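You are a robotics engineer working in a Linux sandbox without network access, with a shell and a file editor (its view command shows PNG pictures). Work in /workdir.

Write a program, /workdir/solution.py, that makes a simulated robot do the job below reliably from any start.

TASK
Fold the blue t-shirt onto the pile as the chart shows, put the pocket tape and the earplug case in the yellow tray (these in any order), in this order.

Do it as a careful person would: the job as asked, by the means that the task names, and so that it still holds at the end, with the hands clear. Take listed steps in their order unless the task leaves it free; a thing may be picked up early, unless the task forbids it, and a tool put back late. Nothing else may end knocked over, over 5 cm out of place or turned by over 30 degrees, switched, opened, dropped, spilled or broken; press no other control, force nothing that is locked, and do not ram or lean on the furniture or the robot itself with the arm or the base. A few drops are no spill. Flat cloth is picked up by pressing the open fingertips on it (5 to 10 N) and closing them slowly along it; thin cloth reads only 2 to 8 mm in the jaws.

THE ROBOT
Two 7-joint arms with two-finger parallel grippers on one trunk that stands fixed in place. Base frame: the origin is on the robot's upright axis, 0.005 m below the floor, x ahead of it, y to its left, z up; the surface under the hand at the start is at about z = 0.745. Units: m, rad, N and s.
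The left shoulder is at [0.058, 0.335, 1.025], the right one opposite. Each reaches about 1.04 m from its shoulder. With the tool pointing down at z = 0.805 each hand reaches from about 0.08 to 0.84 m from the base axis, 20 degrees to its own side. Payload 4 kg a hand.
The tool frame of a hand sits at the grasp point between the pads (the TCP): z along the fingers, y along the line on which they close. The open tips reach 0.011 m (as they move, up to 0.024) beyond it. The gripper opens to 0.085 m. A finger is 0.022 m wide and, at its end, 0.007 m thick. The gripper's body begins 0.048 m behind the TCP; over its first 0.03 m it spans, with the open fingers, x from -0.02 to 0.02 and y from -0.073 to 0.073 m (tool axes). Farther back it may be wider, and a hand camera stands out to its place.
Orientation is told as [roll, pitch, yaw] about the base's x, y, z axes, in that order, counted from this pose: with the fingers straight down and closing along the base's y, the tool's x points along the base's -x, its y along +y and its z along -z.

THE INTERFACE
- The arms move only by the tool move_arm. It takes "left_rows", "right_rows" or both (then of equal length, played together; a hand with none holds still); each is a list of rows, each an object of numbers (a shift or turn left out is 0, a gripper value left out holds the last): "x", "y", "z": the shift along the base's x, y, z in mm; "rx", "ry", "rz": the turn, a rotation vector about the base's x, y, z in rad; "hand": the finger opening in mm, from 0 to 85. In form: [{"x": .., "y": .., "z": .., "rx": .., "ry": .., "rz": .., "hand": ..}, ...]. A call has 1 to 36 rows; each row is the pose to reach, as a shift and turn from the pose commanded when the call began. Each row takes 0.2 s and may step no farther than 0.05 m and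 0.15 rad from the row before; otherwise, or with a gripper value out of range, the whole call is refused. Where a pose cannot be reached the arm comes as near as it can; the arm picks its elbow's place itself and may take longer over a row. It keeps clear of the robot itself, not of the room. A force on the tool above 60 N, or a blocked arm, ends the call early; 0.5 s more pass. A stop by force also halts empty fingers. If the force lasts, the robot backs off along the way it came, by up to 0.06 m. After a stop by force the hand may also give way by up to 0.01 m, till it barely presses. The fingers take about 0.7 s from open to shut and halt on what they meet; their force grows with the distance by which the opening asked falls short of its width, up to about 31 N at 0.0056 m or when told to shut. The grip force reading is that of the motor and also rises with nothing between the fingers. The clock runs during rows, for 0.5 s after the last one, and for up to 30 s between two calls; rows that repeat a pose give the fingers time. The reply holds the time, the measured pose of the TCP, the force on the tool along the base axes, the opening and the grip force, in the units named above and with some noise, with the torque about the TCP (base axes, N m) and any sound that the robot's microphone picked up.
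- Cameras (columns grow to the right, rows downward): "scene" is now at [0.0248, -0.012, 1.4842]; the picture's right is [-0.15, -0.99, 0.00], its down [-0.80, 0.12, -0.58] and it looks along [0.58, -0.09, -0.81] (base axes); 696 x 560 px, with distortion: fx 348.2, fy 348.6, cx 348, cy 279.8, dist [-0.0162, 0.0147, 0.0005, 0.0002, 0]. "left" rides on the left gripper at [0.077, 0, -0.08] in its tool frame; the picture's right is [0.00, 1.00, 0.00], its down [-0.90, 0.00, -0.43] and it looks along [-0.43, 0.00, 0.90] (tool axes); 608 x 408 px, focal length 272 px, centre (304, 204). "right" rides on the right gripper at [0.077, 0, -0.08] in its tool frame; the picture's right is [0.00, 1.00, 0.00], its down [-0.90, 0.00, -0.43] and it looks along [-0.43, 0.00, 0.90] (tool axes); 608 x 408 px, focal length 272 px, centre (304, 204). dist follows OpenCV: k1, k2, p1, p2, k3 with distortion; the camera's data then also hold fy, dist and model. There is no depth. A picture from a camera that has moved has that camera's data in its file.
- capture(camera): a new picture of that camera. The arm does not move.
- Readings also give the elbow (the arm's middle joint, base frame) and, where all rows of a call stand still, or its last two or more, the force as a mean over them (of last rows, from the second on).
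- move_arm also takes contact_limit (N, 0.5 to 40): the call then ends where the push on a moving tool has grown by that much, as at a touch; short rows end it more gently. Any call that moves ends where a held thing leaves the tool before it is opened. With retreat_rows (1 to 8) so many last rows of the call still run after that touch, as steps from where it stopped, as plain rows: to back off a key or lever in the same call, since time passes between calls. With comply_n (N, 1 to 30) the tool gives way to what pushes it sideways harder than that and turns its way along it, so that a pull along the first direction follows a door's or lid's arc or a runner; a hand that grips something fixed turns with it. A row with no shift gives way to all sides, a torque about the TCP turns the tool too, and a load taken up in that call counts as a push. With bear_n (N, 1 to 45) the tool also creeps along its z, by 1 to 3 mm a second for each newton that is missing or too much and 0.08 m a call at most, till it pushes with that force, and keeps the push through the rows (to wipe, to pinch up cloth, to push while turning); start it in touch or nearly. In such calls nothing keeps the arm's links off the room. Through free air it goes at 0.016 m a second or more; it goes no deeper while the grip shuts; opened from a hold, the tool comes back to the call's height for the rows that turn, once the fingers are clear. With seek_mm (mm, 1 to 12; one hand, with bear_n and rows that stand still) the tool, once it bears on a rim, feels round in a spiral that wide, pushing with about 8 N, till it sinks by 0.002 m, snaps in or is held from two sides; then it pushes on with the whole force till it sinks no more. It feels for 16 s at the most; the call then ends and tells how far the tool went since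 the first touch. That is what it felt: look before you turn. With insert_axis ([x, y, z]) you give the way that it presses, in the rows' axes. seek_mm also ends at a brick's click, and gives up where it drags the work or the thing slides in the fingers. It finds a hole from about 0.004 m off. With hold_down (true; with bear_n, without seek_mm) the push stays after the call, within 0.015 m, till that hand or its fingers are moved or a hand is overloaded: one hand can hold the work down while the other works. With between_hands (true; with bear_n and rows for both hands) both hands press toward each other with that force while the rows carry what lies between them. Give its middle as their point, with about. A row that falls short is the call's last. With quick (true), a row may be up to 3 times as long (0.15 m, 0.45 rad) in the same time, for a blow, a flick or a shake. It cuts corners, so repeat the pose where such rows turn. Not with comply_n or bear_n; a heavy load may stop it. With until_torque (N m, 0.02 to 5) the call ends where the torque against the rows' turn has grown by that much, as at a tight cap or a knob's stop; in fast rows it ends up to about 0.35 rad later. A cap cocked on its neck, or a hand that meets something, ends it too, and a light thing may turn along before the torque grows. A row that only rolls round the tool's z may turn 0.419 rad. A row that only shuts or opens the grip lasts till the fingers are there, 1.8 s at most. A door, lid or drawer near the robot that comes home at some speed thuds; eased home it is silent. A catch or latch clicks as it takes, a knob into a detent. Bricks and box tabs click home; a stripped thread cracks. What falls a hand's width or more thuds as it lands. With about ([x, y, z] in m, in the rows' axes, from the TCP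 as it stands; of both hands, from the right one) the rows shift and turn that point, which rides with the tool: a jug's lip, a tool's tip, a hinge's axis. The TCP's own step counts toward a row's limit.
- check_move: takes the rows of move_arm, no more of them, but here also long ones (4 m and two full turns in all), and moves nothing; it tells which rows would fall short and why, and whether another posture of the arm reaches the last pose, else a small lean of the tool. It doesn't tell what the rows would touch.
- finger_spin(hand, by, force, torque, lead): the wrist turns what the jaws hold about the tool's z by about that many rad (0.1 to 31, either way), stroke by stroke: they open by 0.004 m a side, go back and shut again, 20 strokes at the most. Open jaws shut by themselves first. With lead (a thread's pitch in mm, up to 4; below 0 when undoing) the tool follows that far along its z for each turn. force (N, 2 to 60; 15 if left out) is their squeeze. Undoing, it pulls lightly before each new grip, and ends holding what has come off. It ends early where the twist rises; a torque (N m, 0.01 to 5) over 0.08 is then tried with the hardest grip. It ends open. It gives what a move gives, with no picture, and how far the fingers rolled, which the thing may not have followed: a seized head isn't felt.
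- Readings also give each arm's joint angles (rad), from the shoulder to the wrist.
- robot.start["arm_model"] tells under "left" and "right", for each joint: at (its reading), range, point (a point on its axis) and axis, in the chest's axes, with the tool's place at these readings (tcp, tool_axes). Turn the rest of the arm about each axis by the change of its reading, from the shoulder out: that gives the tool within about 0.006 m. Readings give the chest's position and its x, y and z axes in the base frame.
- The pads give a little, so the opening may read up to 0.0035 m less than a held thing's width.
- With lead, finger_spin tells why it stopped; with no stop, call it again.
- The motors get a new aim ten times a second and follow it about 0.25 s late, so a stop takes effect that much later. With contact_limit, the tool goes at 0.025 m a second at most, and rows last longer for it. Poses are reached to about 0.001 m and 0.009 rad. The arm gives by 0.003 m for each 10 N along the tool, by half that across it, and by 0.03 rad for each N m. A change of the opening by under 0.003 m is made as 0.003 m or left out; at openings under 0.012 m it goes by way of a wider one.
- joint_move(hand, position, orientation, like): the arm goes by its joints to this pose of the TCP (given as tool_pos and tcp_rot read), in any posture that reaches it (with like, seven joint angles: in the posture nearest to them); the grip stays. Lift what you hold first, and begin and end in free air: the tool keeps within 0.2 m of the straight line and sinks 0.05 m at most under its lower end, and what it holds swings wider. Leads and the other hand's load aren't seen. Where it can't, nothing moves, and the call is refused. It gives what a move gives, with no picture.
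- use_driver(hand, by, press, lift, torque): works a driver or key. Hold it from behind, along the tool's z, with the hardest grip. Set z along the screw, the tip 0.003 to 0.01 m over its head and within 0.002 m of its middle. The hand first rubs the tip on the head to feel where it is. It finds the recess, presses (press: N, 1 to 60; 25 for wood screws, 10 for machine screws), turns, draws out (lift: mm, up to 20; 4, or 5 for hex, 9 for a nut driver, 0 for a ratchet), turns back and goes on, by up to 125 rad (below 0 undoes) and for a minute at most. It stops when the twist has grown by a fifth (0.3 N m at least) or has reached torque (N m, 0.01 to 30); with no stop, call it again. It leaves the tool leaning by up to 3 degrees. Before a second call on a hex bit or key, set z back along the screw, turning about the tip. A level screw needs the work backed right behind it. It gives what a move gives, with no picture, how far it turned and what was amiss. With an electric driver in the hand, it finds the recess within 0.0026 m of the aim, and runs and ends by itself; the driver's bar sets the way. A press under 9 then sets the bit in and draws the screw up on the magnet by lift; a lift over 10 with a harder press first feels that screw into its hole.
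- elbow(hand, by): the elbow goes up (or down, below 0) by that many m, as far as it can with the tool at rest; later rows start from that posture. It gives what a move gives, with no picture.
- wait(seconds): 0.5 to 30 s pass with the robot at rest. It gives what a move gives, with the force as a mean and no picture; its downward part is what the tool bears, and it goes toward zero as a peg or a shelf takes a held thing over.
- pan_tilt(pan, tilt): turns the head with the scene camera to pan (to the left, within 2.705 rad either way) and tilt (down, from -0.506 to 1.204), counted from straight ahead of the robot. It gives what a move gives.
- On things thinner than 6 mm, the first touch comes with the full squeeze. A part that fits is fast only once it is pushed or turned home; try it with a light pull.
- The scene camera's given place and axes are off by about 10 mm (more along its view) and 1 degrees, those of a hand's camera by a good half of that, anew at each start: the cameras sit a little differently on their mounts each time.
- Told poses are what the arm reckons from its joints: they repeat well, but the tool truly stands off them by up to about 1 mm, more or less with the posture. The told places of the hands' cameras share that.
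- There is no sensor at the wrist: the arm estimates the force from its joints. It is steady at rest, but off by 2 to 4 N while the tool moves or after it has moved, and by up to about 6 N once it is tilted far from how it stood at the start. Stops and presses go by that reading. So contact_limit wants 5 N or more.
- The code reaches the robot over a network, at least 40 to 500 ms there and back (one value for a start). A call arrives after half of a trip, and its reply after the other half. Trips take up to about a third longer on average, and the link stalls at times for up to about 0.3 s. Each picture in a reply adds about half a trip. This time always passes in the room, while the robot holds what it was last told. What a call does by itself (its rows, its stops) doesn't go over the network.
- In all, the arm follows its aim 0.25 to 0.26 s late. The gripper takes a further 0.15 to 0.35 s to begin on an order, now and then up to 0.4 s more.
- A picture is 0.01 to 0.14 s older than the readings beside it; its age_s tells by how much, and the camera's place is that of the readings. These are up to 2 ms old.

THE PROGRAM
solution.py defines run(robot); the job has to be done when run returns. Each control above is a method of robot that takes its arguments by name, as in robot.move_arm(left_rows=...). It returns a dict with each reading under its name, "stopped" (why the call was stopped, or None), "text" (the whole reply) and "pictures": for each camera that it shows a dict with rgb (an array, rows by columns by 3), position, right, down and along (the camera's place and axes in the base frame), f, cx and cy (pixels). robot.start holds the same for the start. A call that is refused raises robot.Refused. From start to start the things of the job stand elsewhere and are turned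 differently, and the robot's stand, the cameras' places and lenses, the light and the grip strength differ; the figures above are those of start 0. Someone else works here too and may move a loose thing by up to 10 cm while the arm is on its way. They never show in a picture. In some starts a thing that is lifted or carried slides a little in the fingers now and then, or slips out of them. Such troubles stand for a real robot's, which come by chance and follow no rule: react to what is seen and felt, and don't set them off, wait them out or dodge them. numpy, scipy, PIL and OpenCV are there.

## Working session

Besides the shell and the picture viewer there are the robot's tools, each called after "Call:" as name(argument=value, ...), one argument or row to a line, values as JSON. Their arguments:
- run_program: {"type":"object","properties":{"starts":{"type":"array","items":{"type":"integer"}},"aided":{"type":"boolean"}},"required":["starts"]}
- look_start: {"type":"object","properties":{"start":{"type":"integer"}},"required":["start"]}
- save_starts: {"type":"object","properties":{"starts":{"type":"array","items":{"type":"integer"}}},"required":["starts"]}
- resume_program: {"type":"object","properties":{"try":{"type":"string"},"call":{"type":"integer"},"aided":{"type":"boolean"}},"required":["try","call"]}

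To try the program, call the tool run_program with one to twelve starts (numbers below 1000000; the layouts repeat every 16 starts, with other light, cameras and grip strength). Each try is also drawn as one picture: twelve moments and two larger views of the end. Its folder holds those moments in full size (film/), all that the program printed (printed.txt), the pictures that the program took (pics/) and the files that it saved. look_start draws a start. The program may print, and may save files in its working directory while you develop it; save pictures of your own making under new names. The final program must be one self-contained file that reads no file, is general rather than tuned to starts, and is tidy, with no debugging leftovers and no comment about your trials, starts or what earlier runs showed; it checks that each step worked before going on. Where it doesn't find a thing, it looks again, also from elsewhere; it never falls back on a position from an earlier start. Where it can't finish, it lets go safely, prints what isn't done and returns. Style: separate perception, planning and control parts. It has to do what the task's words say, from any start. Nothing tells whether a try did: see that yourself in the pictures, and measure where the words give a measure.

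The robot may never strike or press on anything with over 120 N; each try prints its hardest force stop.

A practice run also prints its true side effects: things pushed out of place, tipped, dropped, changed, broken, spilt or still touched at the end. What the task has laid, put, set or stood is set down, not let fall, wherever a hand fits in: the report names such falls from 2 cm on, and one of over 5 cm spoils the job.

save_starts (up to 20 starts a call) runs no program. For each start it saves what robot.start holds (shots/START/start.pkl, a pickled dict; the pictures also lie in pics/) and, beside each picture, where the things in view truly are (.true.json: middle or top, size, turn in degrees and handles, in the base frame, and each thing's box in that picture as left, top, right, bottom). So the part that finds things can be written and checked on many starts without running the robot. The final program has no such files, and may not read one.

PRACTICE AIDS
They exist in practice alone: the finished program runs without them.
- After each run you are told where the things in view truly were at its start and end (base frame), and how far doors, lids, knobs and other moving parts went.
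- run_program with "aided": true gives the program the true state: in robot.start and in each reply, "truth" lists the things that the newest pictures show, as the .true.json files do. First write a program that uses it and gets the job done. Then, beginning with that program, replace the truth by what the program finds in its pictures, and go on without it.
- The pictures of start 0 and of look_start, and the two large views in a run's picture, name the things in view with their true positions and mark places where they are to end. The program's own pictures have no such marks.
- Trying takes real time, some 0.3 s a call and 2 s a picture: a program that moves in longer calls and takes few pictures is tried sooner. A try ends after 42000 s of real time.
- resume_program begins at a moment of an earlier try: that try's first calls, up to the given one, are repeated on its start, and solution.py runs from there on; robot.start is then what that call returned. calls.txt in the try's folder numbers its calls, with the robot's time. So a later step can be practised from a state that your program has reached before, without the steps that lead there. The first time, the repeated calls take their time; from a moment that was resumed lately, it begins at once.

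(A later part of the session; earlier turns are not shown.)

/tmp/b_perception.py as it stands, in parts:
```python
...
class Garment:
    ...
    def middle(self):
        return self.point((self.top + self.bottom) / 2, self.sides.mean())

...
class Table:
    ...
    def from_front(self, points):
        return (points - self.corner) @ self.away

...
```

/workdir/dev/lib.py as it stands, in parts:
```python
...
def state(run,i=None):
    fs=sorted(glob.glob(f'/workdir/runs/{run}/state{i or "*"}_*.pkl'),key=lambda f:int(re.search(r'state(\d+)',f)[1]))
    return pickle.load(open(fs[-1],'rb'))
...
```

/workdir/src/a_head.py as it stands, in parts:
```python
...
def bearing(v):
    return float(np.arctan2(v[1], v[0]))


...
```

```bash
cd /workdir && cat src/e_scene.py
```

```text
# ======================================================================================
# Looking about: where to hold the cameras, and what is known of the table
# ======================================================================================

PILE_GUESS = 0.04


class Scene:
    """The latest knowledge of the table and of the things on it."""

    def __init__(self, arms):
        self.arms = arms
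        self.ground = NOMINAL_GROUND
        self.table = self.shirt = self.pile = self.pile_top = None
        self.boxes = {}

    def look(self, height, lean, **places):
        """Views from the named hands, each with its camera this high over its place."""
        self.arms.travel({h: viewing_pose(at_height(xy, self.ground + height), lean) for h, xy in places.items()})
        return [self.arms.view(hand) for hand in places]

    def wide_views(self):
        """Views of the table from one place after another."""
        for hand in HANDS:
            yield from self.look(0.48, 0.4, **{hand: self.arms.reach[hand].shoulder[:2] + vec(0.45, -0.1)})
        self.arms.rest(*HANDS)
        for pan in (0.3, -0.6, -0.15):
            self.arms.turn_head(pan)
            yield self.arms.view("scene")

    def search(self, name, find, views=()):
        """What `find` makes of the first view that shows it; after the given views it takes new ones."""
        for view in chain(views, self.wide_views()):
            found = find(view)
            if found is not None:
                return found
        raise Unfinished(f"the {name} is not to be seen")

    def survey(self):
        """Finds the shirt, the table, the pile and the small things, and feels the two heights."""
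        arms = self.arms
        for hand in HANDS:
            arms.swing_to(hand, arms.reach[hand].rest_pose())
        overview = arms.view("scene")
        rough = self.search("spread shirt", lambda view: find_flat_shirt(view, self.ground), [overview])
        if rough.up[1] < 0.7:
            raise Unfinished("the shirt does not lie with its collar to the left")
        self.feel_ground(rough)
        views = self.measure_table_and_shirt(rough)

        self.pile_top = self.ground + PILE_GUESS
        middle = self.search("pile", lambda view: find_pile_middle(view, self.pile_top, self.shirt), views[1:])
        pile = self.measure_pile(middle)
        self.pile_top = arms.feel_down("right", pile.middle() - pile.up * 0.06, self.pile_top + 0.01)
        self.measure_pile(pile.middle())
        arms.rest("right")
        for thing in (TAPE, CASE, TRAY):
            self.locate(thing, [views[0], overview])

    def feel_ground(self, rough):
        """Touches the bare table between its front edge and the shirt's body."""
        for height, along in ((0.4, 0.2), (0.47, 0.1), (0.33, 0.25)):
            view, = self.look(height, 0.2, right=rough.point(rough.bottom + along, rough.sides[0] - 0.075))
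            edge = find_front_edge(view, self.ground, rough)
            if edge is not None:
                self.ground = self.arms.feel_down("right", edge + rough.right * 0.06, self.ground)
                return
        raise Unfinished("the table's edge is not to be seen")

    def measure_table_and_shirt(self, rough):
        """Measures both from four views; gives the two that were taken over the front edge."""
        middle = rough.middle()
        ends = {"left": middle + rough.up * 0.24, "right": middle - rough.up * 0.22}
        for height, back in ((0.46, 0.3), (0.5, 0.36), (0.42, 0.25)):
            near = self.look(height, 0.3, **{h: ends[h] - vec(back, 0) for h in HANDS})
            far = self.look(0.44, 0.75, **{h: ends[h] - vec(0.04, 0) for h in HANDS})
            self.shirt = Garment(self.cloth_outline(near + far, self.ground + PLY, middle))
            self.table = find_table(*near, self.ground, self.shirt)
            if self.table:
                return near
        raise Unfinished("the table's corner is not to be seen")

    def cloth_outline(self, views, height, inside, radius=0.6, cell=0.002):
        """The outline of the cloth at or nearest to a point."""
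        outlines = [o for o in find_outlines(views, is_blue, height, inside, radius, cell) if area(o) > 0.002]
        if not outlines:
            raise Unfinished("there is no cloth where it should lie")
        return min(outlines, key=lambda outline: distance_to(outline, inside))

    def measure_shirt(self, middle, plies):
        """Measures the shirt from above, and also from farther out if it reaches out of sight."""
        up, height, views = self.shirt.up, self.ground + plies * PLY * 0.7, []
        for lean in (0.3, 0.7):
            views += self.look(0.46, lean, left=middle + up * 0.2, right=middle - up * 0.2 - vec(0.04, 0))
            self.shirt = Garment(self.cloth_outline(views, height, middle), up)
            if in_sight(views, self.shirt.outline + vec(0.01, 0), height):
                break
        return self.shirt

    def measure_pile(self, middle, plies=0):
        """The outline of the pile, with so many plies of the shirt on it."""
        views = self.look(0.5, 0.4, right=middle - vec(0.05, 0))
        outline = self.cloth_outline(views, self.pile_top + (plies - 2) * PLY, middle, 0.35, 0.0015)
        self.pile = Garment(outline, self.table.away)
        return self.pile

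    def refit(self, hand, bite):
        """A bite placed anew on the close view of the hand that hovers over it."""
        height = self.ground + bite.plies * PLY * 0.7
        return bite.fitted(self.cloth_outline([self.arms.view(hand)], height, bite.anchor, 0.12, 0.0007), 0.05)

    def locate(self, thing, views=()):
        """Looks at a thing from above, and searches for it if it is not where it was."""
        def find_roughly(view):
            return find_thing(view, thing, self.ground, self.table.point(0.35, 0.3), 0.45, tolerance=0.6)
        for tolerance in (0.25, 0.25, 0.6, 0.6):
            guess = self.boxes.pop(thing, None) or self.search(thing.name, find_roughly, views)
            view, = self.look(0.3, 0.2, left=guess.middle)
            box, views = find_thing(view, thing, self.ground, guess.middle, 0.25, tolerance), ()
            if box:
                self.boxes[thing] = box
                if np.linalg.norm(box.middle - guess.middle) < 0.05:
                    return box
        raise Unfinished(f"the {thing.name} is not to be seen")

    def footprints(self, without):
        return [box.corners() for thing, box in self.boxes.items() if thing != without]

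    def lane(self):
        """From how far to how far behind the front edge the folded shirt is to lie."""
        front = max(0.015, 0.355 - self.table.point(0, 0.7)[0])
        return front, front + self.pile.width
```

```bash
cd /workdir && cat src/f_job.py
```

```text
# ======================================================================================
# The job: each step looks, plans, acts and checks
# ======================================================================================

class TrayWork:
    """Handles the tray and the two small things, with the left hand."""

    def __init__(self, arms, scene):
        self.arms, self.scene, self.reach = arms, scene, arms.reach["left"]
        self.tray_home = None

    def make_room(self):
        """Sets the tray and the small things behind the lane in which the shirt is folded."""
        scene, table = self.scene, self.scene.table
        behind = scene.lane()[1] + 0.065
        self.slide_tray(table.point(behind + 0.15, 0.085), [hull(scene.shirt.outline)])
        for thing in sorted((TAPE, CASE), key=lambda t: -table.from_front(scene.boxes[t].middle)):
            self.park(thing, behind)

    def park(self, thing, from_front):
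        scene, table = self.scene, self.scene.table
        for _ in range(5):
            closing = self.pick_up(thing)
            spot = parking_place(scene.boxes[thing], closing, table, from_front, scene.footprints(thing))
            self.put_down(thing, spot.middle, table.away, 0.0)
            if np.linalg.norm(scene.locate(thing).middle - spot.middle) < 0.015:
                return
        raise Unfinished(f"the {thing.name} could not be set aside")

    def fill_tray(self):
        """Brings the tray back to its place and lays the two things in it, one at each end."""
        scene = self.scene
        self.arms.rest("right")
        if self.tray_home is not None:
            scene.locate(TAPE)
            scene.locate(CASE)
            self.slide_tray(self.tray_home)
        for _ in range(8):
            tray = scene.locate(TRAY)
            thing = next((t for t in (TAPE, CASE) if not lies_in_tray(scene.locate(t), tray)), None)
            if thing is None:
                return
            along = tray.along * np.sign(tray.along @ scene.table.away)
            self.pick_up(thing)
            self.put_down(thing, tray.middle + along * (0.034 if thing == CASE else -0.034), left_of(along), TRAY_FLOOR)
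        raise Unfinished(f"the {thing.name} does not come to lie in the tray")

    def pick_up(self, thing):
        """Grips a thing where it lies; gives the line along which the fingers closed."""
        arms, scene = self.arms, self.scene
        for _ in range(5):
            box = scene.locate(thing)
            closing = choose_closing(box, scene.footprints(thing))
            size = np.ptp(box.corners() @ closing)
            grip = Pose(at_height(box.middle, scene.ground + 0.005 - tip_shortening(size)),
                        self.reach.heading_along(box.middle, left_of(closing)), min(OPEN, size + 0.02))
            arms.travel({"left": grip.moved(up=0.05, opening=OPEN)})
            close = find_thing(arms.view("left"), thing, scene.ground, box.middle, 0.1, tolerance=0.6)
            if not close or np.linalg.norm(close.middle - box.middle) > 0.008:
                continue
            grip = grip.moved(closing * ((close.middle - box.middle) @ closing))
            if arms.follow({"left": [grip.moved(up=0.04), grip]}, step=0.005, contact_limit=8):
                arms.set_opening("left", size - 0.012)
                if arms.width("left") > size - 0.009:
                    return closing
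                arms.set_opening("left", grip.opening)
        raise Unfinished(f"the {thing.name} could not be gripped")

    def put_down(self, thing, place, closing, floor):
        """Carries the held thing low to a place and sets it down; if that is blocked, back where it was."""
        arms = self.arms
        start, opening = arms.pose["left"], arms.width("left") + 0.014
        end = replace(start, tip=at_height(place, start.tip[2] + floor),
                      heading=self.reach.heading_along(place, left_of(closing)))
        carried = start.tip[2] + TRAY.height + 0.009
        for goal in (end, start):
            path = [replace(pose, tip=at_height(pose.tip, carried)) for pose in (arms.pose["left"], goal)]
            if not arms.follow({"left": path}, step=0.03):
                break
            arms.follow({"left": [goal.moved(up=-0.002)]}, step=0.004, contact_limit=6)
            if arms.tip("left")[2] < goal.tip[2] + 0.014:
                break
        arms.set_opening("left", opening)
        self.scene.boxes[thing] = replace(self.scene.boxes[thing], middle=arms.tip("left")[:2])

    def slide_tray(self, target, cloth=()):
        """Slides the tray by its wall to a place, round the other things."""
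        arms, scene = self.arms, self.scene
        for _ in range(6):
            tray = scene.locate(TRAY)
            if np.linalg.norm(tray.middle - target) < 0.012:
                return
            route = sliding_route(tray, target, scene.table, [*scene.footprints(TRAY), *cloth])
            grip = tray_grip(self.reach, tray, route, scene.ground)
            arms.travel({"left": grip.moved(up=0.03)})
            if not arms.follow({"left": [grip]}, step=0.005, contact_limit=8):
                continue
            arms.set_opening("left", 0.0)
            if TRAY_WALL / 3 < arms.width("left") < TRAY_WALL * 2:
                if self.tray_home is None:
                    self.tray_home = tray.middle
                held = arms.pose["left"]
                path = [held.moved(place - tray.middle, 0.002) for place in [tray.middle] + route]
                arms.follow({"left": path + [held.moved(target - tray.middle)]}, step=0.02)
                scene.boxes[TRAY] = replace(tray, middle=tray.middle + (arms.tip("left") - held.tip)[:2])
            arms.set_opening("left", grip.opening)
        raise Unfinished("the tray could not be moved")


class ShirtWork:
    """Folds the shirt as the chart shows and turns it over onto the pile, with both hands."""

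    def __init__(self, arms, scene):
        self.arms, self.scene = arms, scene
        self.pile_home = None

    def fold_near_side(self):
        shirt = self.scene.shirt
        middle = (shirt.neck() + shirt.sides.mean()) / 2
        remaining = shirt.sides[1] - middle + self.scene.pile.width / 2
        self.fold(NEAR_SIDE, remaining, {"left": 2, "right": 2}, roundness=1.45, into_lane=True)

    def fold_far_side(self):
        self.slide_shirt(margin=0.135, leftmost=0.29, plies=1)
        self.fold(FAR_SIDE, self.scene.pile.width + 0.004, {"left": 3, "right": 2}, roundness=1.45)

    def fold_hem_up(self):
        shirt = self.slide_shirt(margin=0.003, leftmost=0.39, plies=2)
        shoulders = min(shirt.top_at(shirt.sides[0] + 0.02), shirt.top_at(shirt.sides[1] - 0.02))
        self.fold(HEM, shirt.top - (shirt.bottom + shoulders - 0.028) / 2, {"left": 4, "right": 4}, roundness=1.25)

    def fold(self, edge, remaining, landing_plies, roundness, into_lane=False):
        """Folds an edge in till so much of the shirt remains; a corner left behind is fetched again."""
        arms, scene = self.arms, self.scene
        for _ in range(5):
            shirt = scene.shirt
            normal, crease = shirt.point(*edge.outward), crease_of(shirt, edge, remaining)
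            hands = hands_needed(shirt, edge, crease)
            if not hands:
                if abs(shirt.edge(*edge.outward) - crease) > 0.04:
                    break
                return
            draw = self.distance_to_lane(crease) if into_lane and len(hands) == 2 else 0.0
            bites, starts = self.pinch(edge, hands)
            if bites:
                heights = {h: scene.ground + landing_plies[h] * PLY for h in hands}
                paths = {h: fold_path(arms.reach[h], starts[h].moved(normal * draw), normal, crease + draw,
                                      heights[h] + 0.004, roundness) for h in hands}
                if self.lift(bites, starts, {h: paths[h][1] for h in hands}, normal * draw):
                    arms.move({h: paths[h][2:] for h in hands}, step=0.04)
                    self.release(bites, {h: mirrored(bites[h].outward, normal) for h in hands}, heights)
            middle = shirt.middle() + normal * (crease + draw - remaining / 2 - shirt.middle() @ normal)
            scene.measure_shirt(middle, 2 * edge.plies)
        raise Unfinished(f"the {edge.name} could not be folded")

    def distance_to_lane(self, crease):
        """How far the shirt has to be drawn toward the robot for its near crease to lie in the lane."""
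        shirt = self.scene.shirt
        ends = np.array([shirt.point(along, -crease) for along in (shirt.bottom, shirt.top)])
        return max(0.0, self.scene.table.from_front(ends).min() - self.scene.lane()[0])

    def pinch(self, edge, hands):
        """Takes the corners of an edge; gives the bites and the poses in which they shut, or nothing."""
        arms, scene = self.arms, self.scene
        wanted = {h: choose_bite(arms.reach[h], scene.shirt, edge, h, scene.ground) for h in hands}
        above = {h: wanted[h].open_pose(arms.reach[h], scene.ground).moved(up=0.06, opening=OPEN) for h in hands}
        if edge.crossed_arms and len(hands) == 2:
            arms.travel({"right": above["right"]}, WIDE_SWIVEL)
            arms.travel({"left": above["left"]})
        else:
            arms.travel(above)
        held, starts = {}, {}
        for deeper in (0.0, 0.008, 0.016):
            bites = {h: scene.refit(h, replace(wanted[h], depth=edge.depth + deeper)) for h in hands if h not in held}
            poses = {h: bite and bite.open_pose(arms.reach[h], scene.ground) for h, bite in bites.items()}
            if not all(poses.values()):
                break
            starts.update(self.scoop(bites, poses))
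            missed = {h: bite for h, bite in bites.items() if not bite.fills(arms.width(h))}
            held.update({h: bite for h, bite in bites.items() if h not in missed})
            if not missed:
                return held, starts
            self.lay_back(missed, starts)
            arms.move({h: [above[h]] for h in missed})
        if held:
            self.lay_back(held, starts)
        return None, None

    def scoop(self, bites, poses):
        """Presses the open fingertips down, shuts them along the table and lifts a little."""
        arms = self.arms
        arms.move({h: [pose.moved(up=up) for up in (0.04, 0.02, 0.01, 0.0)] for h, pose in poses.items()})
        arms.press(bites, 7)
        arms.move({h: bite.closing_path(arms.pose[h]) for h, bite in bites.items()}, bear_n=7)
        shut = {hand: arms.pose[hand] for hand in bites}
        arms.squeeze(bites)
        arms.move({h: [pose.moved(up=0.015)] for h, pose in shut.items()}, step=0.008)
        arms.squeeze(bites)
        return shut

    def lift(self, bites, starts, goals, draw):
        """Raises the gripped edge and draws the shirt along; if a corner slips, lays it back and tells so."""
        arms = self.arms
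        arrived = arms.follow({h: [goal.moved(-draw), goal] for h, goal in goals.items()}, step=0.035)
        if arrived and all(bite.fills(arms.width(h) * 1.4) for h, bite in bites.items()):
            return True
        hand = next(iter(bites))
        share = np.clip((arms.tip(hand) - starts[hand].tip)[:2] @ draw / (draw @ draw + 1e-9), 0, 1)
        self.lay_back(bites, {h: start.moved(draw * share) for h, start in starts.items()})
        return False

    def lay_back(self, bites, starts):
        self.arms.move({h: [starts[h].moved(up=bite.plies * PLY)] for h, bite in bites.items()}, step=0.02)
        self.release(bites, {h: bite.outward for h, bite in bites.items()},
                     {h: self.scene.ground + bite.plies * PLY for h, bite in bites.items()})

    def release(self, bites, directions, heights):
        arms = self.arms
        arms.move({h: smoothing_path(arms.reach[h], arms.pose[h], directions[h], bite, heights[h])
                   for h, bite in bites.items()}, step=0.02)

    def slide_shirt(self, margin, leftmost, plies):
        """Draws the shirt lengthwise till its collar is at y = `leftmost`, or `margin` from the table's end."""
        scene, table = self.scene, self.scene.table
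        for tolerance in (0.015, 0.02, 0.04):
            shirt = scene.shirt
            collar = shirt.point(shirt.top, (shirt.neck() + centroid(shirt.outline) @ shirt.right) / 2)
            distance = min(table.from_left(collar) - margin, leftmost - collar[1])
            if abs(distance) < tolerance:
                return shirt
            shift = table.left * distance
            if distance > 0:
                self.arms.drag("left", collar - shirt.up * 0.045, scene.ground + PLY, shift, 0.06)
            else:
                height = scene.ground + (plies + 1) * PLY
                self.arms.drag("right", shirt.bottom_middle() + shirt.up * 0.04, height, shift, OPEN)
            scene.measure_shirt(shirt.middle() + shift, plies)
        raise Unfinished("the shirt does not slide")

    def draw_pile_near(self):
        """Slides the pile next to the folded shirt, where both hands reach it."""
        scene, table = self.scene, self.scene.table
        shirt = self.slide_shirt(margin=0.003, leftmost=0.25, plies=4)
        self.arms.rest("left")
        self.pile_home = pile = scene.measure_pile(scene.pile.middle())
        for _ in range(3):
            shift = table.left * (table.from_left(pile.outline).min() - table.from_left(shirt.outline).max() - 0.06)
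            shift -= table.away * (table.from_front(pile.outline).min() - max(0.01, scene.lane()[0] - 0.025))
            if np.linalg.norm(shift) < 0.025:
                return
            self.arms.drag("right", pile.middle() + unit(shift) * 0.07, scene.pile_top + 0.002, shift, OPEN)
            pile = scene.measure_pile(pile.middle() + shift)
        raise Unfinished("the pile does not slide")

    def turn_onto_pile(self):
        arms, scene, pile = self.arms, self.scene, self.scene.pile
        for _ in range(3):
            bites, starts = self.pinch(SHOULDERS, HANDS)
            if bites:
                paths = {h: turn_over_path(starts[h], scene.shirt, pile, scene.pile_top) for h in HANDS}
                if self.lift(bites, starts, {h: paths[h][0] for h in HANDS}, np.zeros(2)):
                    arms.move({h: paths[h][1:] for h in HANDS}, step=0.035)
                    self.release(bites, dict.fromkeys(HANDS, pile.up), dict.fromkeys(HANDS, scene.pile_top + 4 * PLY))
                    return self.check_stack(pile)
            scene.measure_shirt(scene.shirt.middle(), 4)
        raise Unfinished("the folded shirt could not be lifted")

    def check_stack(self, pile):
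        """The shirt has to show its print and to add next to nothing to the pile's outline."""
        self.arms.rest("left")
        stack = self.scene.measure_pile(pile.middle(), 4)
        if max(stack.length - pile.length, stack.width - pile.width) > 0.025:
            raise Unfinished("the shirt does not lie square on the pile")
        if not shows_print(self.arms.view("right"), stack, self.scene.pile_top + 4 * PLY):
            raise Unfinished("the shirt does not lie print up")

    def push_pile_back(self):
        arms, scene, home = self.arms, self.scene, self.pile_home
        if home is None:
            return
        arms.rest("left")
        pile = scene.measure_pile(scene.pile.middle(), 4)
        for _ in range(3):
            if (home.middle() - pile.middle()) @ pile.right > 0.02:
                start, end = (pushing_pose(arms.reach["right"], place, scene.ground) for place in (pile, home))
                arms.travel({"right": start.moved(-pile.right * 0.03)})
                arms.follow({"right": [start, end]}, step=0.018)
                arms.follow({"right": [arms.pose["right"].moved(-home.right * 0.03, 0.005)]})
                pile = scene.measure_pile(arms.tip("right")[:2] + home.right * (home.width / 2 + 0.04), 4)
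        if np.linalg.norm(home.middle() - pile.middle()) > 0.04:
            raise Unfinished("the pile is not back in its place")


def attempt(aim, steps, arms, scene):
    """Runs steps in turn; if one fails, sets down what is held and says what is not done."""
    try:
        for step in steps:
            step()
        return True
    except (Unfinished, arms.robot.Refused) as trouble:
        print(f"Not done: {aim}: {trouble}.")
        arms.let_go(scene.ground)
        return False


def run(robot):
    arms = Arms(robot)
    scene = Scene(arms)
    tray, shirt = TrayWork(arms, scene), ShirtWork(arms, scene)
    folding = [tray.make_room, shirt.fold_near_side, shirt.fold_far_side, shirt.fold_hem_up,
               shirt.draw_pile_near, shirt.turn_onto_pile]
    if attempt("folding the shirt and filling the tray", [scene.survey], arms, scene):
        attempt("folding the shirt onto the pile", folding, arms, scene)
        attempt("putting the pile back", [shirt.push_pile_back], arms, scene)
        attempt("putting the tape and the case in the tray", [tray.fill_tray], arms, scene)
    attempt("taking the hands clear", [lambda: arms.rest(*HANDS)], arms, scene)
```

```bash
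cd /workdir && ls && ls tries | tail -20 && cat dev/build.py dev/lib.py dev/sub.py dev/stage.py dev/stack.py dev/h_film.py dev/h_scan.py
```

```text
dev
old
pics
runs
shots
solution.py
src
start0
"""build.py final | dev FIRST LAST [state.pkl,state.pkl|-] [hook.py ...]   (FIRST is taken from the state's name if one is given)"""
import sys,glob,base64,zlib,re
src=''.join(open(f).read() for f in sorted(glob.glob('/workdir/src/*.py')))
if sys.argv[1]=='dev':
    st=[]
    if len(sys.argv)>4 and sys.argv[4]!='-':
        for f in sys.argv[4].split(','):
            f,=glob.glob(f); print(f)
            st.append((int(re.search(r'state(\d+)',f)[1]),base64.b64encode(zlib.compress(open(f,'rb').read())).decode()))
    src+=open('/workdir/dev/wrap.py').read()+f'\nFIRST,LAST={sys.argv[2]},{sys.argv[3]}\nSTATE={st!r}\n'
    for f in sys.argv[5:]: src+=open(f).read()
compile(src,'solution.py','exec'); open('/workdir/solution.py','w').write(src)
import sys,glob,types,pickle,json,os,re
from PIL import Image
_m=types.ModuleType('sol'); sys.modules['sol']=_m
exec(''.join(open(f).read() for f in sorted(glob.glob('/workdir/src/*.py'))),_m.__dict__)
exec('class Job: pass',_m.__dict__)
globals().update({k:v for k,v in _m.__dict__.items() if not k.startswith('__')})
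np.set_printoptions(precision=3,suppress=True,linewidth=170)
def state(run,i=None):
    fs=sorted(glob.glob(f'/workdir/runs/{run}/state{i or "*"}_*.pkl'),key=lambda f:int(re.search(r'state(\d+)',f)[1]))
    return pickle.load(open(fs[-1],'rb'))
def view(run,n,job):
    f=glob.glob(f'/workdir/runs/{run}/v{n:03d}_*.jpg')[0]; p=pickle.load(open(f'/workdir/runs/{run}/v{n:03d}.pkl','rb'))
    p['rgb']=np.array(Image.open(f)); return View(p,job.arms.mount.get(f[:-4].split('_')[-1]))
def topview(v,z,mid,r,cell=0.001,lines=()):
    s=np.arange(r,-r,-cell); g=at_height(np.stack(np.meshgrid(s,s,indexing='ij'),-1)+mid,z)
    im=v.colours(g)[0].astype(np.uint8).copy()
    for pts,col in lines: cv2.polylines(im,[np.round(((mid+r-pts)/cell)[:,::-1]).astype(np.int32)],True,col,1)
    return im
def save(ims,cols,f='/tmp/a.png'):
    while len(ims)%cols: ims.append(ims[0]*0)
    Image.fromarray(np.vstack([np.hstack(ims[i:i+cols]) for i in range(0,len(ims),cols)])).save(f)
def sweep(views,mid,z0,r=0.22,cell=0.0012,lo=-0.01,hi=0.065,dz=0.0015,win=15):
    s=np.arange(r,-r,-cell); xy=np.stack(np.meshgrid(s,s,indexing='ij'),-1)+mid
    zs=np.arange(lo,hi,dz); costs=[]
    for z in zs:
        g=at_height(xy,z0+z); L=[];W=[]
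        for v in views:
            c,seen=v.colours(g); l=np.log(c.sum(-1)+20); L.append(np.clip(l-cv2.GaussianBlur(l,(0,0),4),-0.06,0.06)); W.append(seen.astype(np.float32))
        L=np.array(L);W=np.array(W); n=W.sum(0); m=(L*W).sum(0)/np.maximum(n,1)
        costs.append(cv2.GaussianBlur((((L-m)**2)*W).sum(0)+1e-5,(0,0),win/2.5)/cv2.GaussianBlur((L*L*W).sum(0)*np.maximum(n-1,0)/np.maximum(n,1)+1e-5,(0,0),win/2.5))
    H=zs[np.argmin(costs,0)]
    rgb=views[0].colours(np.dstack([xy,z0+H]))[0]
    return H,rgb,np.min(costs,0)
def heat(H,rgb,txt=''):
    im=cv2.applyColorMap(np.clip(H/0.05*255,0,255).astype(np.uint8),cv2.COLORMAP_TURBO)[...,::-1].copy()
    blue=is_blue(*np.moveaxis(rgb,-1,0)); im[~blue]=0
    inner=ndimage.binary_erosion(ndimage.binary_fill_holes(blue),iterations=6)
    cv2.putText(im,txt+' med %.0f p99 %.0f'%(np.median(H[inner])*1e3,np.percentile(H[inner],99)*1e3),(3,15),0,0.5,(255,255,255))
    return im
def scans(run,job):
    out=[]
    for m in re.finditer(r'SCAN (\d+) \[\s*(\S+)\s+(\S+?)\s*\] (\S+)',open(f'/workdir/runs/{run}/log.txt').read()):
        vs=[view(run,int(f.split('/v')[-1][:3]),job) for f in sorted(glob.glob(f'/workdir/runs/{run}/v*_h{m[1]}_*.jpg'))]
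        mid=vec(float(m[2]),float(m[3])); H,rgb,c=sweep(vs,mid,float(m[4])); out.append((topview(vs[0],float(m[4])+0.02,mid,0.22,0.0012),heat(H,rgb,run[4:]+' '+m[1])))
    return out
def sub(p,*pairs):
    p='/workdir/src/'+p; s=open(p).read()
    for a,b in pairs:
        if isinstance(a,tuple):
            i=s.index(a[0]); j=s.index(a[1],i) if a[1] else len(s); s=s[:i]+b+s[j:]
        else:
            assert s.count(a)==1,(a,s.count(a)); s=s.replace(a,b)
    open(p,'w').write(s)
"""stage.py RUN STEP [starts]: the shirt after a step, from the left hand's last view"""
exec(open('/workdir/dev/lib.py').read())
ims=[]; i=int(sys.argv[2])
for d in sorted(glob.glob(f'/workdir/runs/{sys.argv[1]}*')):
    run=d.split('/')[-1]
    if len(sys.argv)>3 and run.split('start')[1] not in sys.argv[3:]: continue
    fs=sorted(glob.glob(d+f'/v*_s{i}_left.jpg'))
    if not fs or not glob.glob(d+f'/state{i+1}_*'): continue
    j=state(run,i+1); s=j.scene
    v=view(run,int(fs[-1].split('/v')[-1][:3]),j); v.rgb=np.clip((v.rgb-20)*2.0,0,255)
    im=topview(v,s.ground+0.01,s.shirt.point(s.shirt.top-0.18,s.shirt.sides[0]+0.135),0.21,0.0014)
    cv2.putText(im,f'{run[9:]} L {s.shirt.length:.3f} W {s.shirt.width:.3f} n {s.shirt.neck()-s.shirt.sides.mean():.3f}',(60,15),0,0.45,(255,0,0)); ims.append(im)
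save(ims,min(4,len(ims)))
"""stack.py RUNPREFIX...: the shirt on the pile with the bare pile's outline (red), true corners (yellow), height map"""
exec(open('/workdir/dev/lib.py').read())
import ast
def sq(p,r=0.002): return np.array(p[:2])+np.array([[r,r],[r,-r],[-r,-r],[-r,r]])
ims=[]
for d in sorted(sum((glob.glob(f'/workdir/runs/{a}*') for a in sys.argv[1:]),[])):
    run=d.split('/')[-1]
    if not glob.glob(d+'/state7_*'): continue
    j=state(run,7); s=j.scene; pile=state(run,6).scene.pile
    log=open(d+'/log.txt').read().split('=== STEP 6')[1].split('=== STEP 7')[0]
    L=[(pile.outline,(255,0,0))]
    m=re.search(r'true blue t-shirt (.*)',log)
    if m:
        t=ast.literal_eval(m[1]); L+=[(sq(p),(255,255,0)) for p in t['corners']+[t['neck']]]+[(sq(p),(0,255,0)) for p in t['own_corners']]
        loc=lambda p:np.round((np.array(p)[...,:2]-pile.middle())@np.column_stack([pile.up,pile.right])*1e3).astype(int).tolist()
        print(run,'pile %.3f %.3f stack %.3f %.3f'%(pile.length,pile.width,s.pile.length,s.pile.width),'corners',loc(t['corners']),'hem',loc(t['own_corners'][:2]),'neck',loc(t['neck']),'top',round((t['top_z']-s.pile_top)*1e3),'true pile',[loc(ast.literal_eval(x)['centre']) for x in re.findall(r'true folded t-shirtTrue (.*)',log)])
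    f=sorted(glob.glob(d+f'/v*_s6_right.jpg'))[-1]; v=view(run,int(f.split('/v')[-1][:3]),j); v.rgb=np.clip((v.rgb-15)*1.8,0,255)
    sc=scans(run,j)
    ims+=[topview(v,s.pile_top+0.012,pile.middle(),0.22,0.0012,L)]+[x[1] for x in sc[:1]]
save([cv2.resize(i,(260,260),interpolation=cv2.INTER_AREA) for i in ims] if len(ims)>12 else ims,6 if len(ims)>12 else 4)
def hook(job,spy):
    def shot(name,cams=('left','right')):
        tag=spy.tag; spy.tag='f'+tag[1:]+name; film(job,spy,cams); spy.tag=tag
    scoop,release=ShirtWork.scoop,ShirtWork.release
    def s(self,*a):
        r=scoop(self,*a); shot('scoop'); return r
    def rel(self,*a):
        if spy.tag=='s6': shot('land')
        return release(self,*a)
    ShirtWork.scoop,ShirtWork.release=s,rel
def scan(job,spy,hand,mid,z):
    tag=spy.tag; spy.k+=1; spy.tag=f'h{spy.k}'
    for d in ((0,0),(0.07,0.02),(-0.01,0.075),(-0.03,-0.05)):
        job.arms.travel({hand:viewing_pose(at_height(mid+d+vec(-0.03,0),z+0.34),lean=0.4)}); job.arms.view(hand)
    spy.tag=tag; spy.say('SCAN',spy.k,mid,z)
def after(job,spy,i):
    if i==6: scan(job,spy,'right',job.scene.pile.middle(),job.scene.pile_top)ls: cannot access 'tries': No such file or directory
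```

View /workdir/start0/pics/000_scene.png

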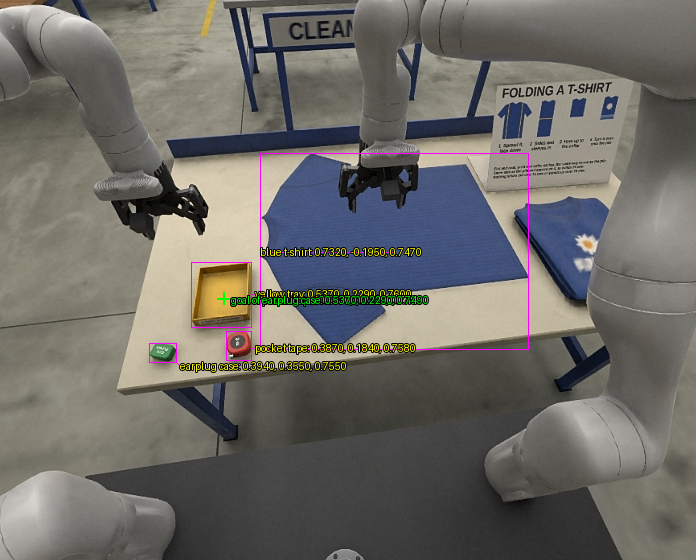

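```bash
cd /workdir && cat dev/wrap.py; ls runs | tail -14; cat > /tmp/p.py <<'E'
exec(open('/workdir/dev/lib.py').read())
import ast
for d in sorted(glob.glob('/workdir/runs/022*')):
    run=d.split('/')[-1]; log=open(d+'/log.txt').read()
    print(run)
    for i in (1,5,6,7,8):
        if not glob.glob(d+f'/state{i}_*'): continue
        j=state(run,i); p=j.scene.pile; t=j.scene.table
        print('  ',i,'pile',p.middle(),'%.1f'%np.degrees(bearing(p.up)),'L %.3f W %.3f'%(p.length,p.width),'front %.3f'%t.from_front(p.outline).min(),'table %.1f'%np.degrees(bearing(t.away)),t.corner,'h %.3f'%(j.scene.pile_top-j.scene.ground))
E
python3 /tmp/p.py
```

```text
# ---------------- development wrapper ----------------
import pickle, time, traceback, base64, zlib, os
np.set_printoptions(precision=3, suppress=True, linewidth=200)
class Spy:
    def __init__(s, robot):
        s._r=robot; s.start=robot.start; s.Refused=robot.Refused; s.n=0; s.t0=time.time(); s.truth={}; s.log=open('log.txt','w'); s.k=0; s.tag=''
    def say(s,*a): print(*a,file=s.log,flush=True)
    def __getattr__(s,name):
        def f(**kw):
            try: r=getattr(s._r,name)(**kw)
            except Exception as e: s.say('REFUSED',name,e); raise
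            s.n+=1
            for t in r.get('truth',[]):
                if 'centre' in t: s.truth[t['name']+(str(t['foot_top_z'][0]>s.ground+0.01) if t['name'].startswith('folded') else '')]=t
            if name=='capture':
                s.say(f'{s.n} capture',kw['camera'])
                p=r['pictures'][kw['camera']]
                cv2.imwrite(f"v{s.n:03d}_{s.tag}_{kw['camera']}.jpg",p['rgb'][...,::-1],[1,97])
                pickle.dump({k:v for k,v in p.items() if k!='rgb'},open(f"v{s.n:03d}.pkl",'wb'))
            else:
                odd=[l for l in r['text'].split('\n') if not l.startswith(('left_','right_','time','chest','head','left joints','right joints','truth'))]
                s.say(f"{s.n} {name} t={r['time']} real={time.time()-s.t0:.0f}",{k:(len(v) if k.endswith('rows') else v) for k,v in kw.items() if k not in('position','orientation','like')},*odd)
                for h in HANDS:
                    if h+'_rows' in kw or kw.get('hand')==h: s.say('     ',h[0],r[h+'_tool_pos'],'F',r[h+'_force'],'w',r[h+'_width'],'g',r[h+'_grip_force'],'q',np.round(r[h+'_joint angles'],1))
            return r
        return f
class Job:
    def __init__(s,robot):
        s.arms=Arms(robot); s.scene=Scene(s.arms); s.tray=TrayWork(s.arms,s.scene); s.work=ShirtWork(s.arms,s.scene)
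    def end(s): s.arms.rest(*HANDS)
    def steps(s):
        w=s.work
        return [s.scene.survey,s.tray.make_room,w.fold_near_side,w.fold_far_side,w.fold_hem_up,w.draw_pile_near,w.turn_onto_pile,w.push_pile_back,s.tray.fill_tray,s.end]
    def __getstate__(s): return {k:v for k,v in s.__dict__.items() if k!='steps'}
def describe(job,spy):
    sc=job.scene
    for k in ('shirt','pile'):
        g=getattr(sc,k,None)
        if g is not None: spy.say(f'  seen {k}: middle',g.middle(),f'dir {np.degrees(bearing(g.up)):.1f} L {g.length:.3f} W {g.width:.3f} neckoff {g.neck()-g.sides.mean():.3f}')
    spy.say('  ground',sc.ground,sc.pile_top,sc.table)
    for k,t in spy.truth.items(): spy.say('  true',k,{a:b for a,b in t.items() if a not in('name','box')})
def film(job,spy,cams=('left','right','scene')):
    for c in cams: spy.capture(camera=c)
def run(robot):
    spy=Spy(robot); spy.ground=0.74
    if STATE:
        rd=spy.wait(seconds=0.5)
        first,job=min(((i,pickle.loads(zlib.decompress(base64.b64decode(s)))) for i,s in STATE),key=lambda x:sum(np.linalg.norm(x[1].arms.reach[h].tool_frame(x[1].arms.pose[h])[0]-rd[h+'_tool_pos']) for h in HANDS))
        job.arms.robot=spy; job.arms.reading=rd; spy.ground=job.scene.ground
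    else: job=Job(spy); first=FIRST
    hook(job,spy)
    steps=job.steps()
    for i,step in list(enumerate(steps))[first:LAST]:
        spy.tag=f's{i}'; spy.say('=== STEP',i,step.__name__)
        try: step(); after(job,spy,i)
        except Exception as e:
            spy.say(traceback.format_exc()); print('FAILED in',step.__name__,repr(e)); film(job,spy); describe(job,spy); break
        spy.ground=job.scene.ground; describe(job,spy)
        job.arms.robot=None; rd=job.arms.reading; job.arms.reading=None
        pickle.dump(job,open(f'state{i+1}_call{spy.n}.pkl','wb')); job.arms.robot=spy; job.arms.reading=rd
    print('real',round(time.time()-spy.t0))
def after(job,spy,i): pass
def hook(job,spy): pass
import sys,types
if __name__ not in sys.modules or getattr(sys.modules[__name__],'Job',None) is not Job:
    pass
_m=types.ModuleType('sol'); sys.modules['sol']=_m
for _k,_v in list(globals().items()):
    if isinstance(_v,(type,types.FunctionType)) and _v.__module__==__name__: _v.__module__='sol'; setattr(_m,_k,_v)
020_start12
021_start12
022_start48
022_start49
022_start52
022_start53
022_start54
022_start56
022_start57
022_start58
022_start59
022_start61
022_start62
022_start63
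022_start48
   1 pile [ 0.566 -0.755] 4.0 L 0.350 W 0.269 front 0.064 table -0.5 [0.331 0.452] h 0.038
   5 pile [ 0.566 -0.755] 4.0 L 0.350 W 0.269 front 0.064 table -0.5 [0.331 0.452] h 0.038
   6 pile [ 0.518 -0.345] 4.1 L 0.350 W 0.269 front 0.012 table -0.5 [0.331 0.452] h 0.038
   7 pile [ 0.513 -0.35 ] 6.4 L 0.354 W 0.280 front -0.001 table -0.5 [0.331 0.452] h 0.038
   8 pile [ 0.576 -0.769] 7.1 L 0.354 W 0.281 front 0.065 table -0.5 [0.331 0.452] h 0.038
022_start49
   1 pile [ 0.534 -0.776] -12.0 L 0.352 W 0.271 front 0.080 table -5.0 [0.369 0.42 ] h 0.038
   5 pile [ 0.534 -0.776] -12.0 L 0.352 W 0.271 front 0.080 table -5.0 [0.369 0.42 ] h 0.038
   6 pile [ 0.516 -0.334] -13.3 L 0.352 W 0.271 front 0.021 table -5.0 [0.369 0.42 ] h 0.038
   7 pile [ 0.523 -0.332] -14.6 L 0.354 W 0.279 front 0.026 table -5.0 [0.369 0.42 ] h 0.038
022_start52
   1 pile [ 0.583 -0.703] 1.3 L 0.348 W 0.267 front 0.038 table 1.6 [0.334 0.479] h 0.038
   5 pile [ 0.583 -0.703] 1.3 L 0.348 W 0.267 front 0.038 table 1.6 [0.334 0.479] h 0.038
   6 pile [ 0.548 -0.325] 2.9 L 0.348 W 0.267 front 0.014 table 1.6 [0.334 0.479] h 0.038
   7 pile [ 0.547 -0.328] 5.4 L 0.365 W 0.268 front -0.005 table 1.6 [0.334 0.479] h 0.038
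   8 pile [ 0.588 -0.712] 4.5 L 0.364 W 0.269 front 0.028 table 1.6 [0.334 0.479] h 0.038
022_start53
   1 pile [ 0.497 -0.847] 10.7 L 0.354 W 0.273 front 0.025 table 0.3 [0.273 0.359] h 0.038
   5 pile [ 0.497 -0.847] 10.7 L 0.354 W 0.273 front 0.025 table 0.3 [0.273 0.359] h 0.038
   6 pile [ 0.522 -0.354] 9.7 L 0.354 W 0.273 front 0.054 table 0.3 [0.273 0.359] h 0.038
   7 pile [ 0.532 -0.352] 11.5 L 0.367 W 0.286 front 0.059 table 0.3 [0.273 0.359] h 0.038
   8 pile [ 0.523 -0.849] 17.4 L 0.366 W 0.286 front 0.039 table 0.3 [0.273 0.359] h 0.038
022_start54
   1 pile [ 0.572 -0.741] 1.8 L 0.354 W 0.271 front 0.053 table 1.4 [0.31  0.477] h 0.038
022_start56
   1 pile [ 0.508 -0.818] 0.6 L 0.352 W 0.270 front 0.109 table -4.7 [0.315 0.407] h 0.038
   5 pile [ 0.508 -0.818] 0.6 L 0.352 W 0.270 front 0.109 table -4.7 [0.315 0.407] h 0.038
022_start57
   1 pile [ 0.568 -0.743] -1.2 L 0.351 W 0.271 front 0.062 table 3.3 [0.253 0.455] h 0.037
   5 pile [ 0.568 -0.743] -1.2 L 0.351 W 0.271 front 0.062 table 3.3 [0.253 0.455] h 0.037
   6 pile [ 0.518 -0.317] -2.0 L 0.351 W 0.270 front 0.035 table 3.3 [0.253 0.455] h 0.037
   7 pile [ 0.519 -0.319] -1.2 L 0.345 W 0.275 front 0.041 table 3.3 [0.253 0.455] h 0.037
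   8 pile [ 0.567 -0.75 ] 0.3 L 0.346 W 0.274 front 0.066 table 3.3 [0.253 0.455] h 0.037
022_start58
   1 pile [ 0.622 -0.754] -12.8 L 0.348 W 0.268 front 0.057 table 0.8 [0.352 0.449] h 0.038
   5 pile [ 0.622 -0.754] -12.8 L 0.348 W 0.268 front 0.057 table 0.8 [0.352 0.449] h 0.038
   6 pile [ 0.568 -0.329] -13.5 L 0.347 W 0.268 front 0.008 table 0.8 [0.352 0.449] h 0.038
   7 pile [ 0.57  -0.323] -15.6 L 0.339 W 0.279 front 0.011 table 0.8 [0.352 0.449] h 0.038
022_start59
   1 pile [ 0.521 -0.853] -11.6 L 0.351 W 0.270 front 0.043 table -2.9 [0.349 0.353] h 0.037
   5 pile [ 0.521 -0.853] -11.6 L 0.351 W 0.270 front 0.043 table -2.9 [0.349 0.353] h 0.037
   6 pile [ 0.522 -0.343] -11.6 L 0.351 W 0.271 front 0.018 table -2.9 [0.349 0.353] h 0.037
   7 pile [ 0.522 -0.343] -11.3 L 0.349 W 0.283 front 0.017 table -2.9 [0.349 0.353] h 0.037
   8 pile [ 0.507 -0.855] -12.4 L 0.349 W 0.284 front 0.026 table -2.9 [0.349 0.353] h 0.037
022_start61
   1 pile [ 0.569 -0.774] -16.3 L 0.352 W 0.271 front 0.064 table -0.3 [0.308 0.438] h 0.038
   5 pile [ 0.569 -0.774] -16.3 L 0.352 W 0.271 front 0.064 table -0.3 [0.308 0.438] h 0.038
   6 pile [ 0.535 -0.35 ] -16.5 L 0.352 W 0.271 front 0.028 table -0.3 [0.308 0.438] h 0.038
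   7 pile [ 0.538 -0.35 ] -18.6 L 0.349 W 0.275 front 0.030 table -0.3 [0.308 0.438] h 0.038
022_start62
   1 pile [ 0.57  -0.796] 0.6 L 0.351 W 0.270 front 0.041 table -1.7 [0.386 0.417] h 0.038
   5 pile [ 0.57  -0.796] 0.6 L 0.351 W 0.270 front 0.041 table -1.7 [0.386 0.417] h 0.038
   6 pile [ 0.549 -0.307] -6.1 L 0.352 W 0.270 front 0.003 table -1.7 [0.386 0.417] h 0.038
   7 pile [ 0.556 -0.305] -6.3 L 0.356 W 0.284 front 0.008 table -1.7 [0.386 0.417] h 0.038
   8 pile [ 0.567 -0.802] 0.2 L 0.355 W 0.284 front 0.037 table -1.7 [0.386 0.417] h 0.038
022_start63
   1 pile [ 0.606 -0.826] 21.9 L 0.351 W 0.270 front 0.071 table 2.0 [0.289 0.391] h 0.038
   5 pile [ 0.606 -0.826] 21.9 L 0.351 W 0.270 front 0.071 table 2.0 [0.289 0.391] h 0.038
   6 pile [ 0.525 -0.347] 12.9 L 0.352 W 0.270 front 0.017 table 2.0 [0.289 0.391] h 0.038
   7 pile [ 0.526 -0.351] 14.7 L 0.347 W 0.275 front 0.013 table 2.0 [0.289 0.391] h 0.038
   8 pile [ 0.623 -0.837] 25.0 L 0.349 W 0.277 front 0.083 table 2.0 [0.289 0.391] h 0.038
```

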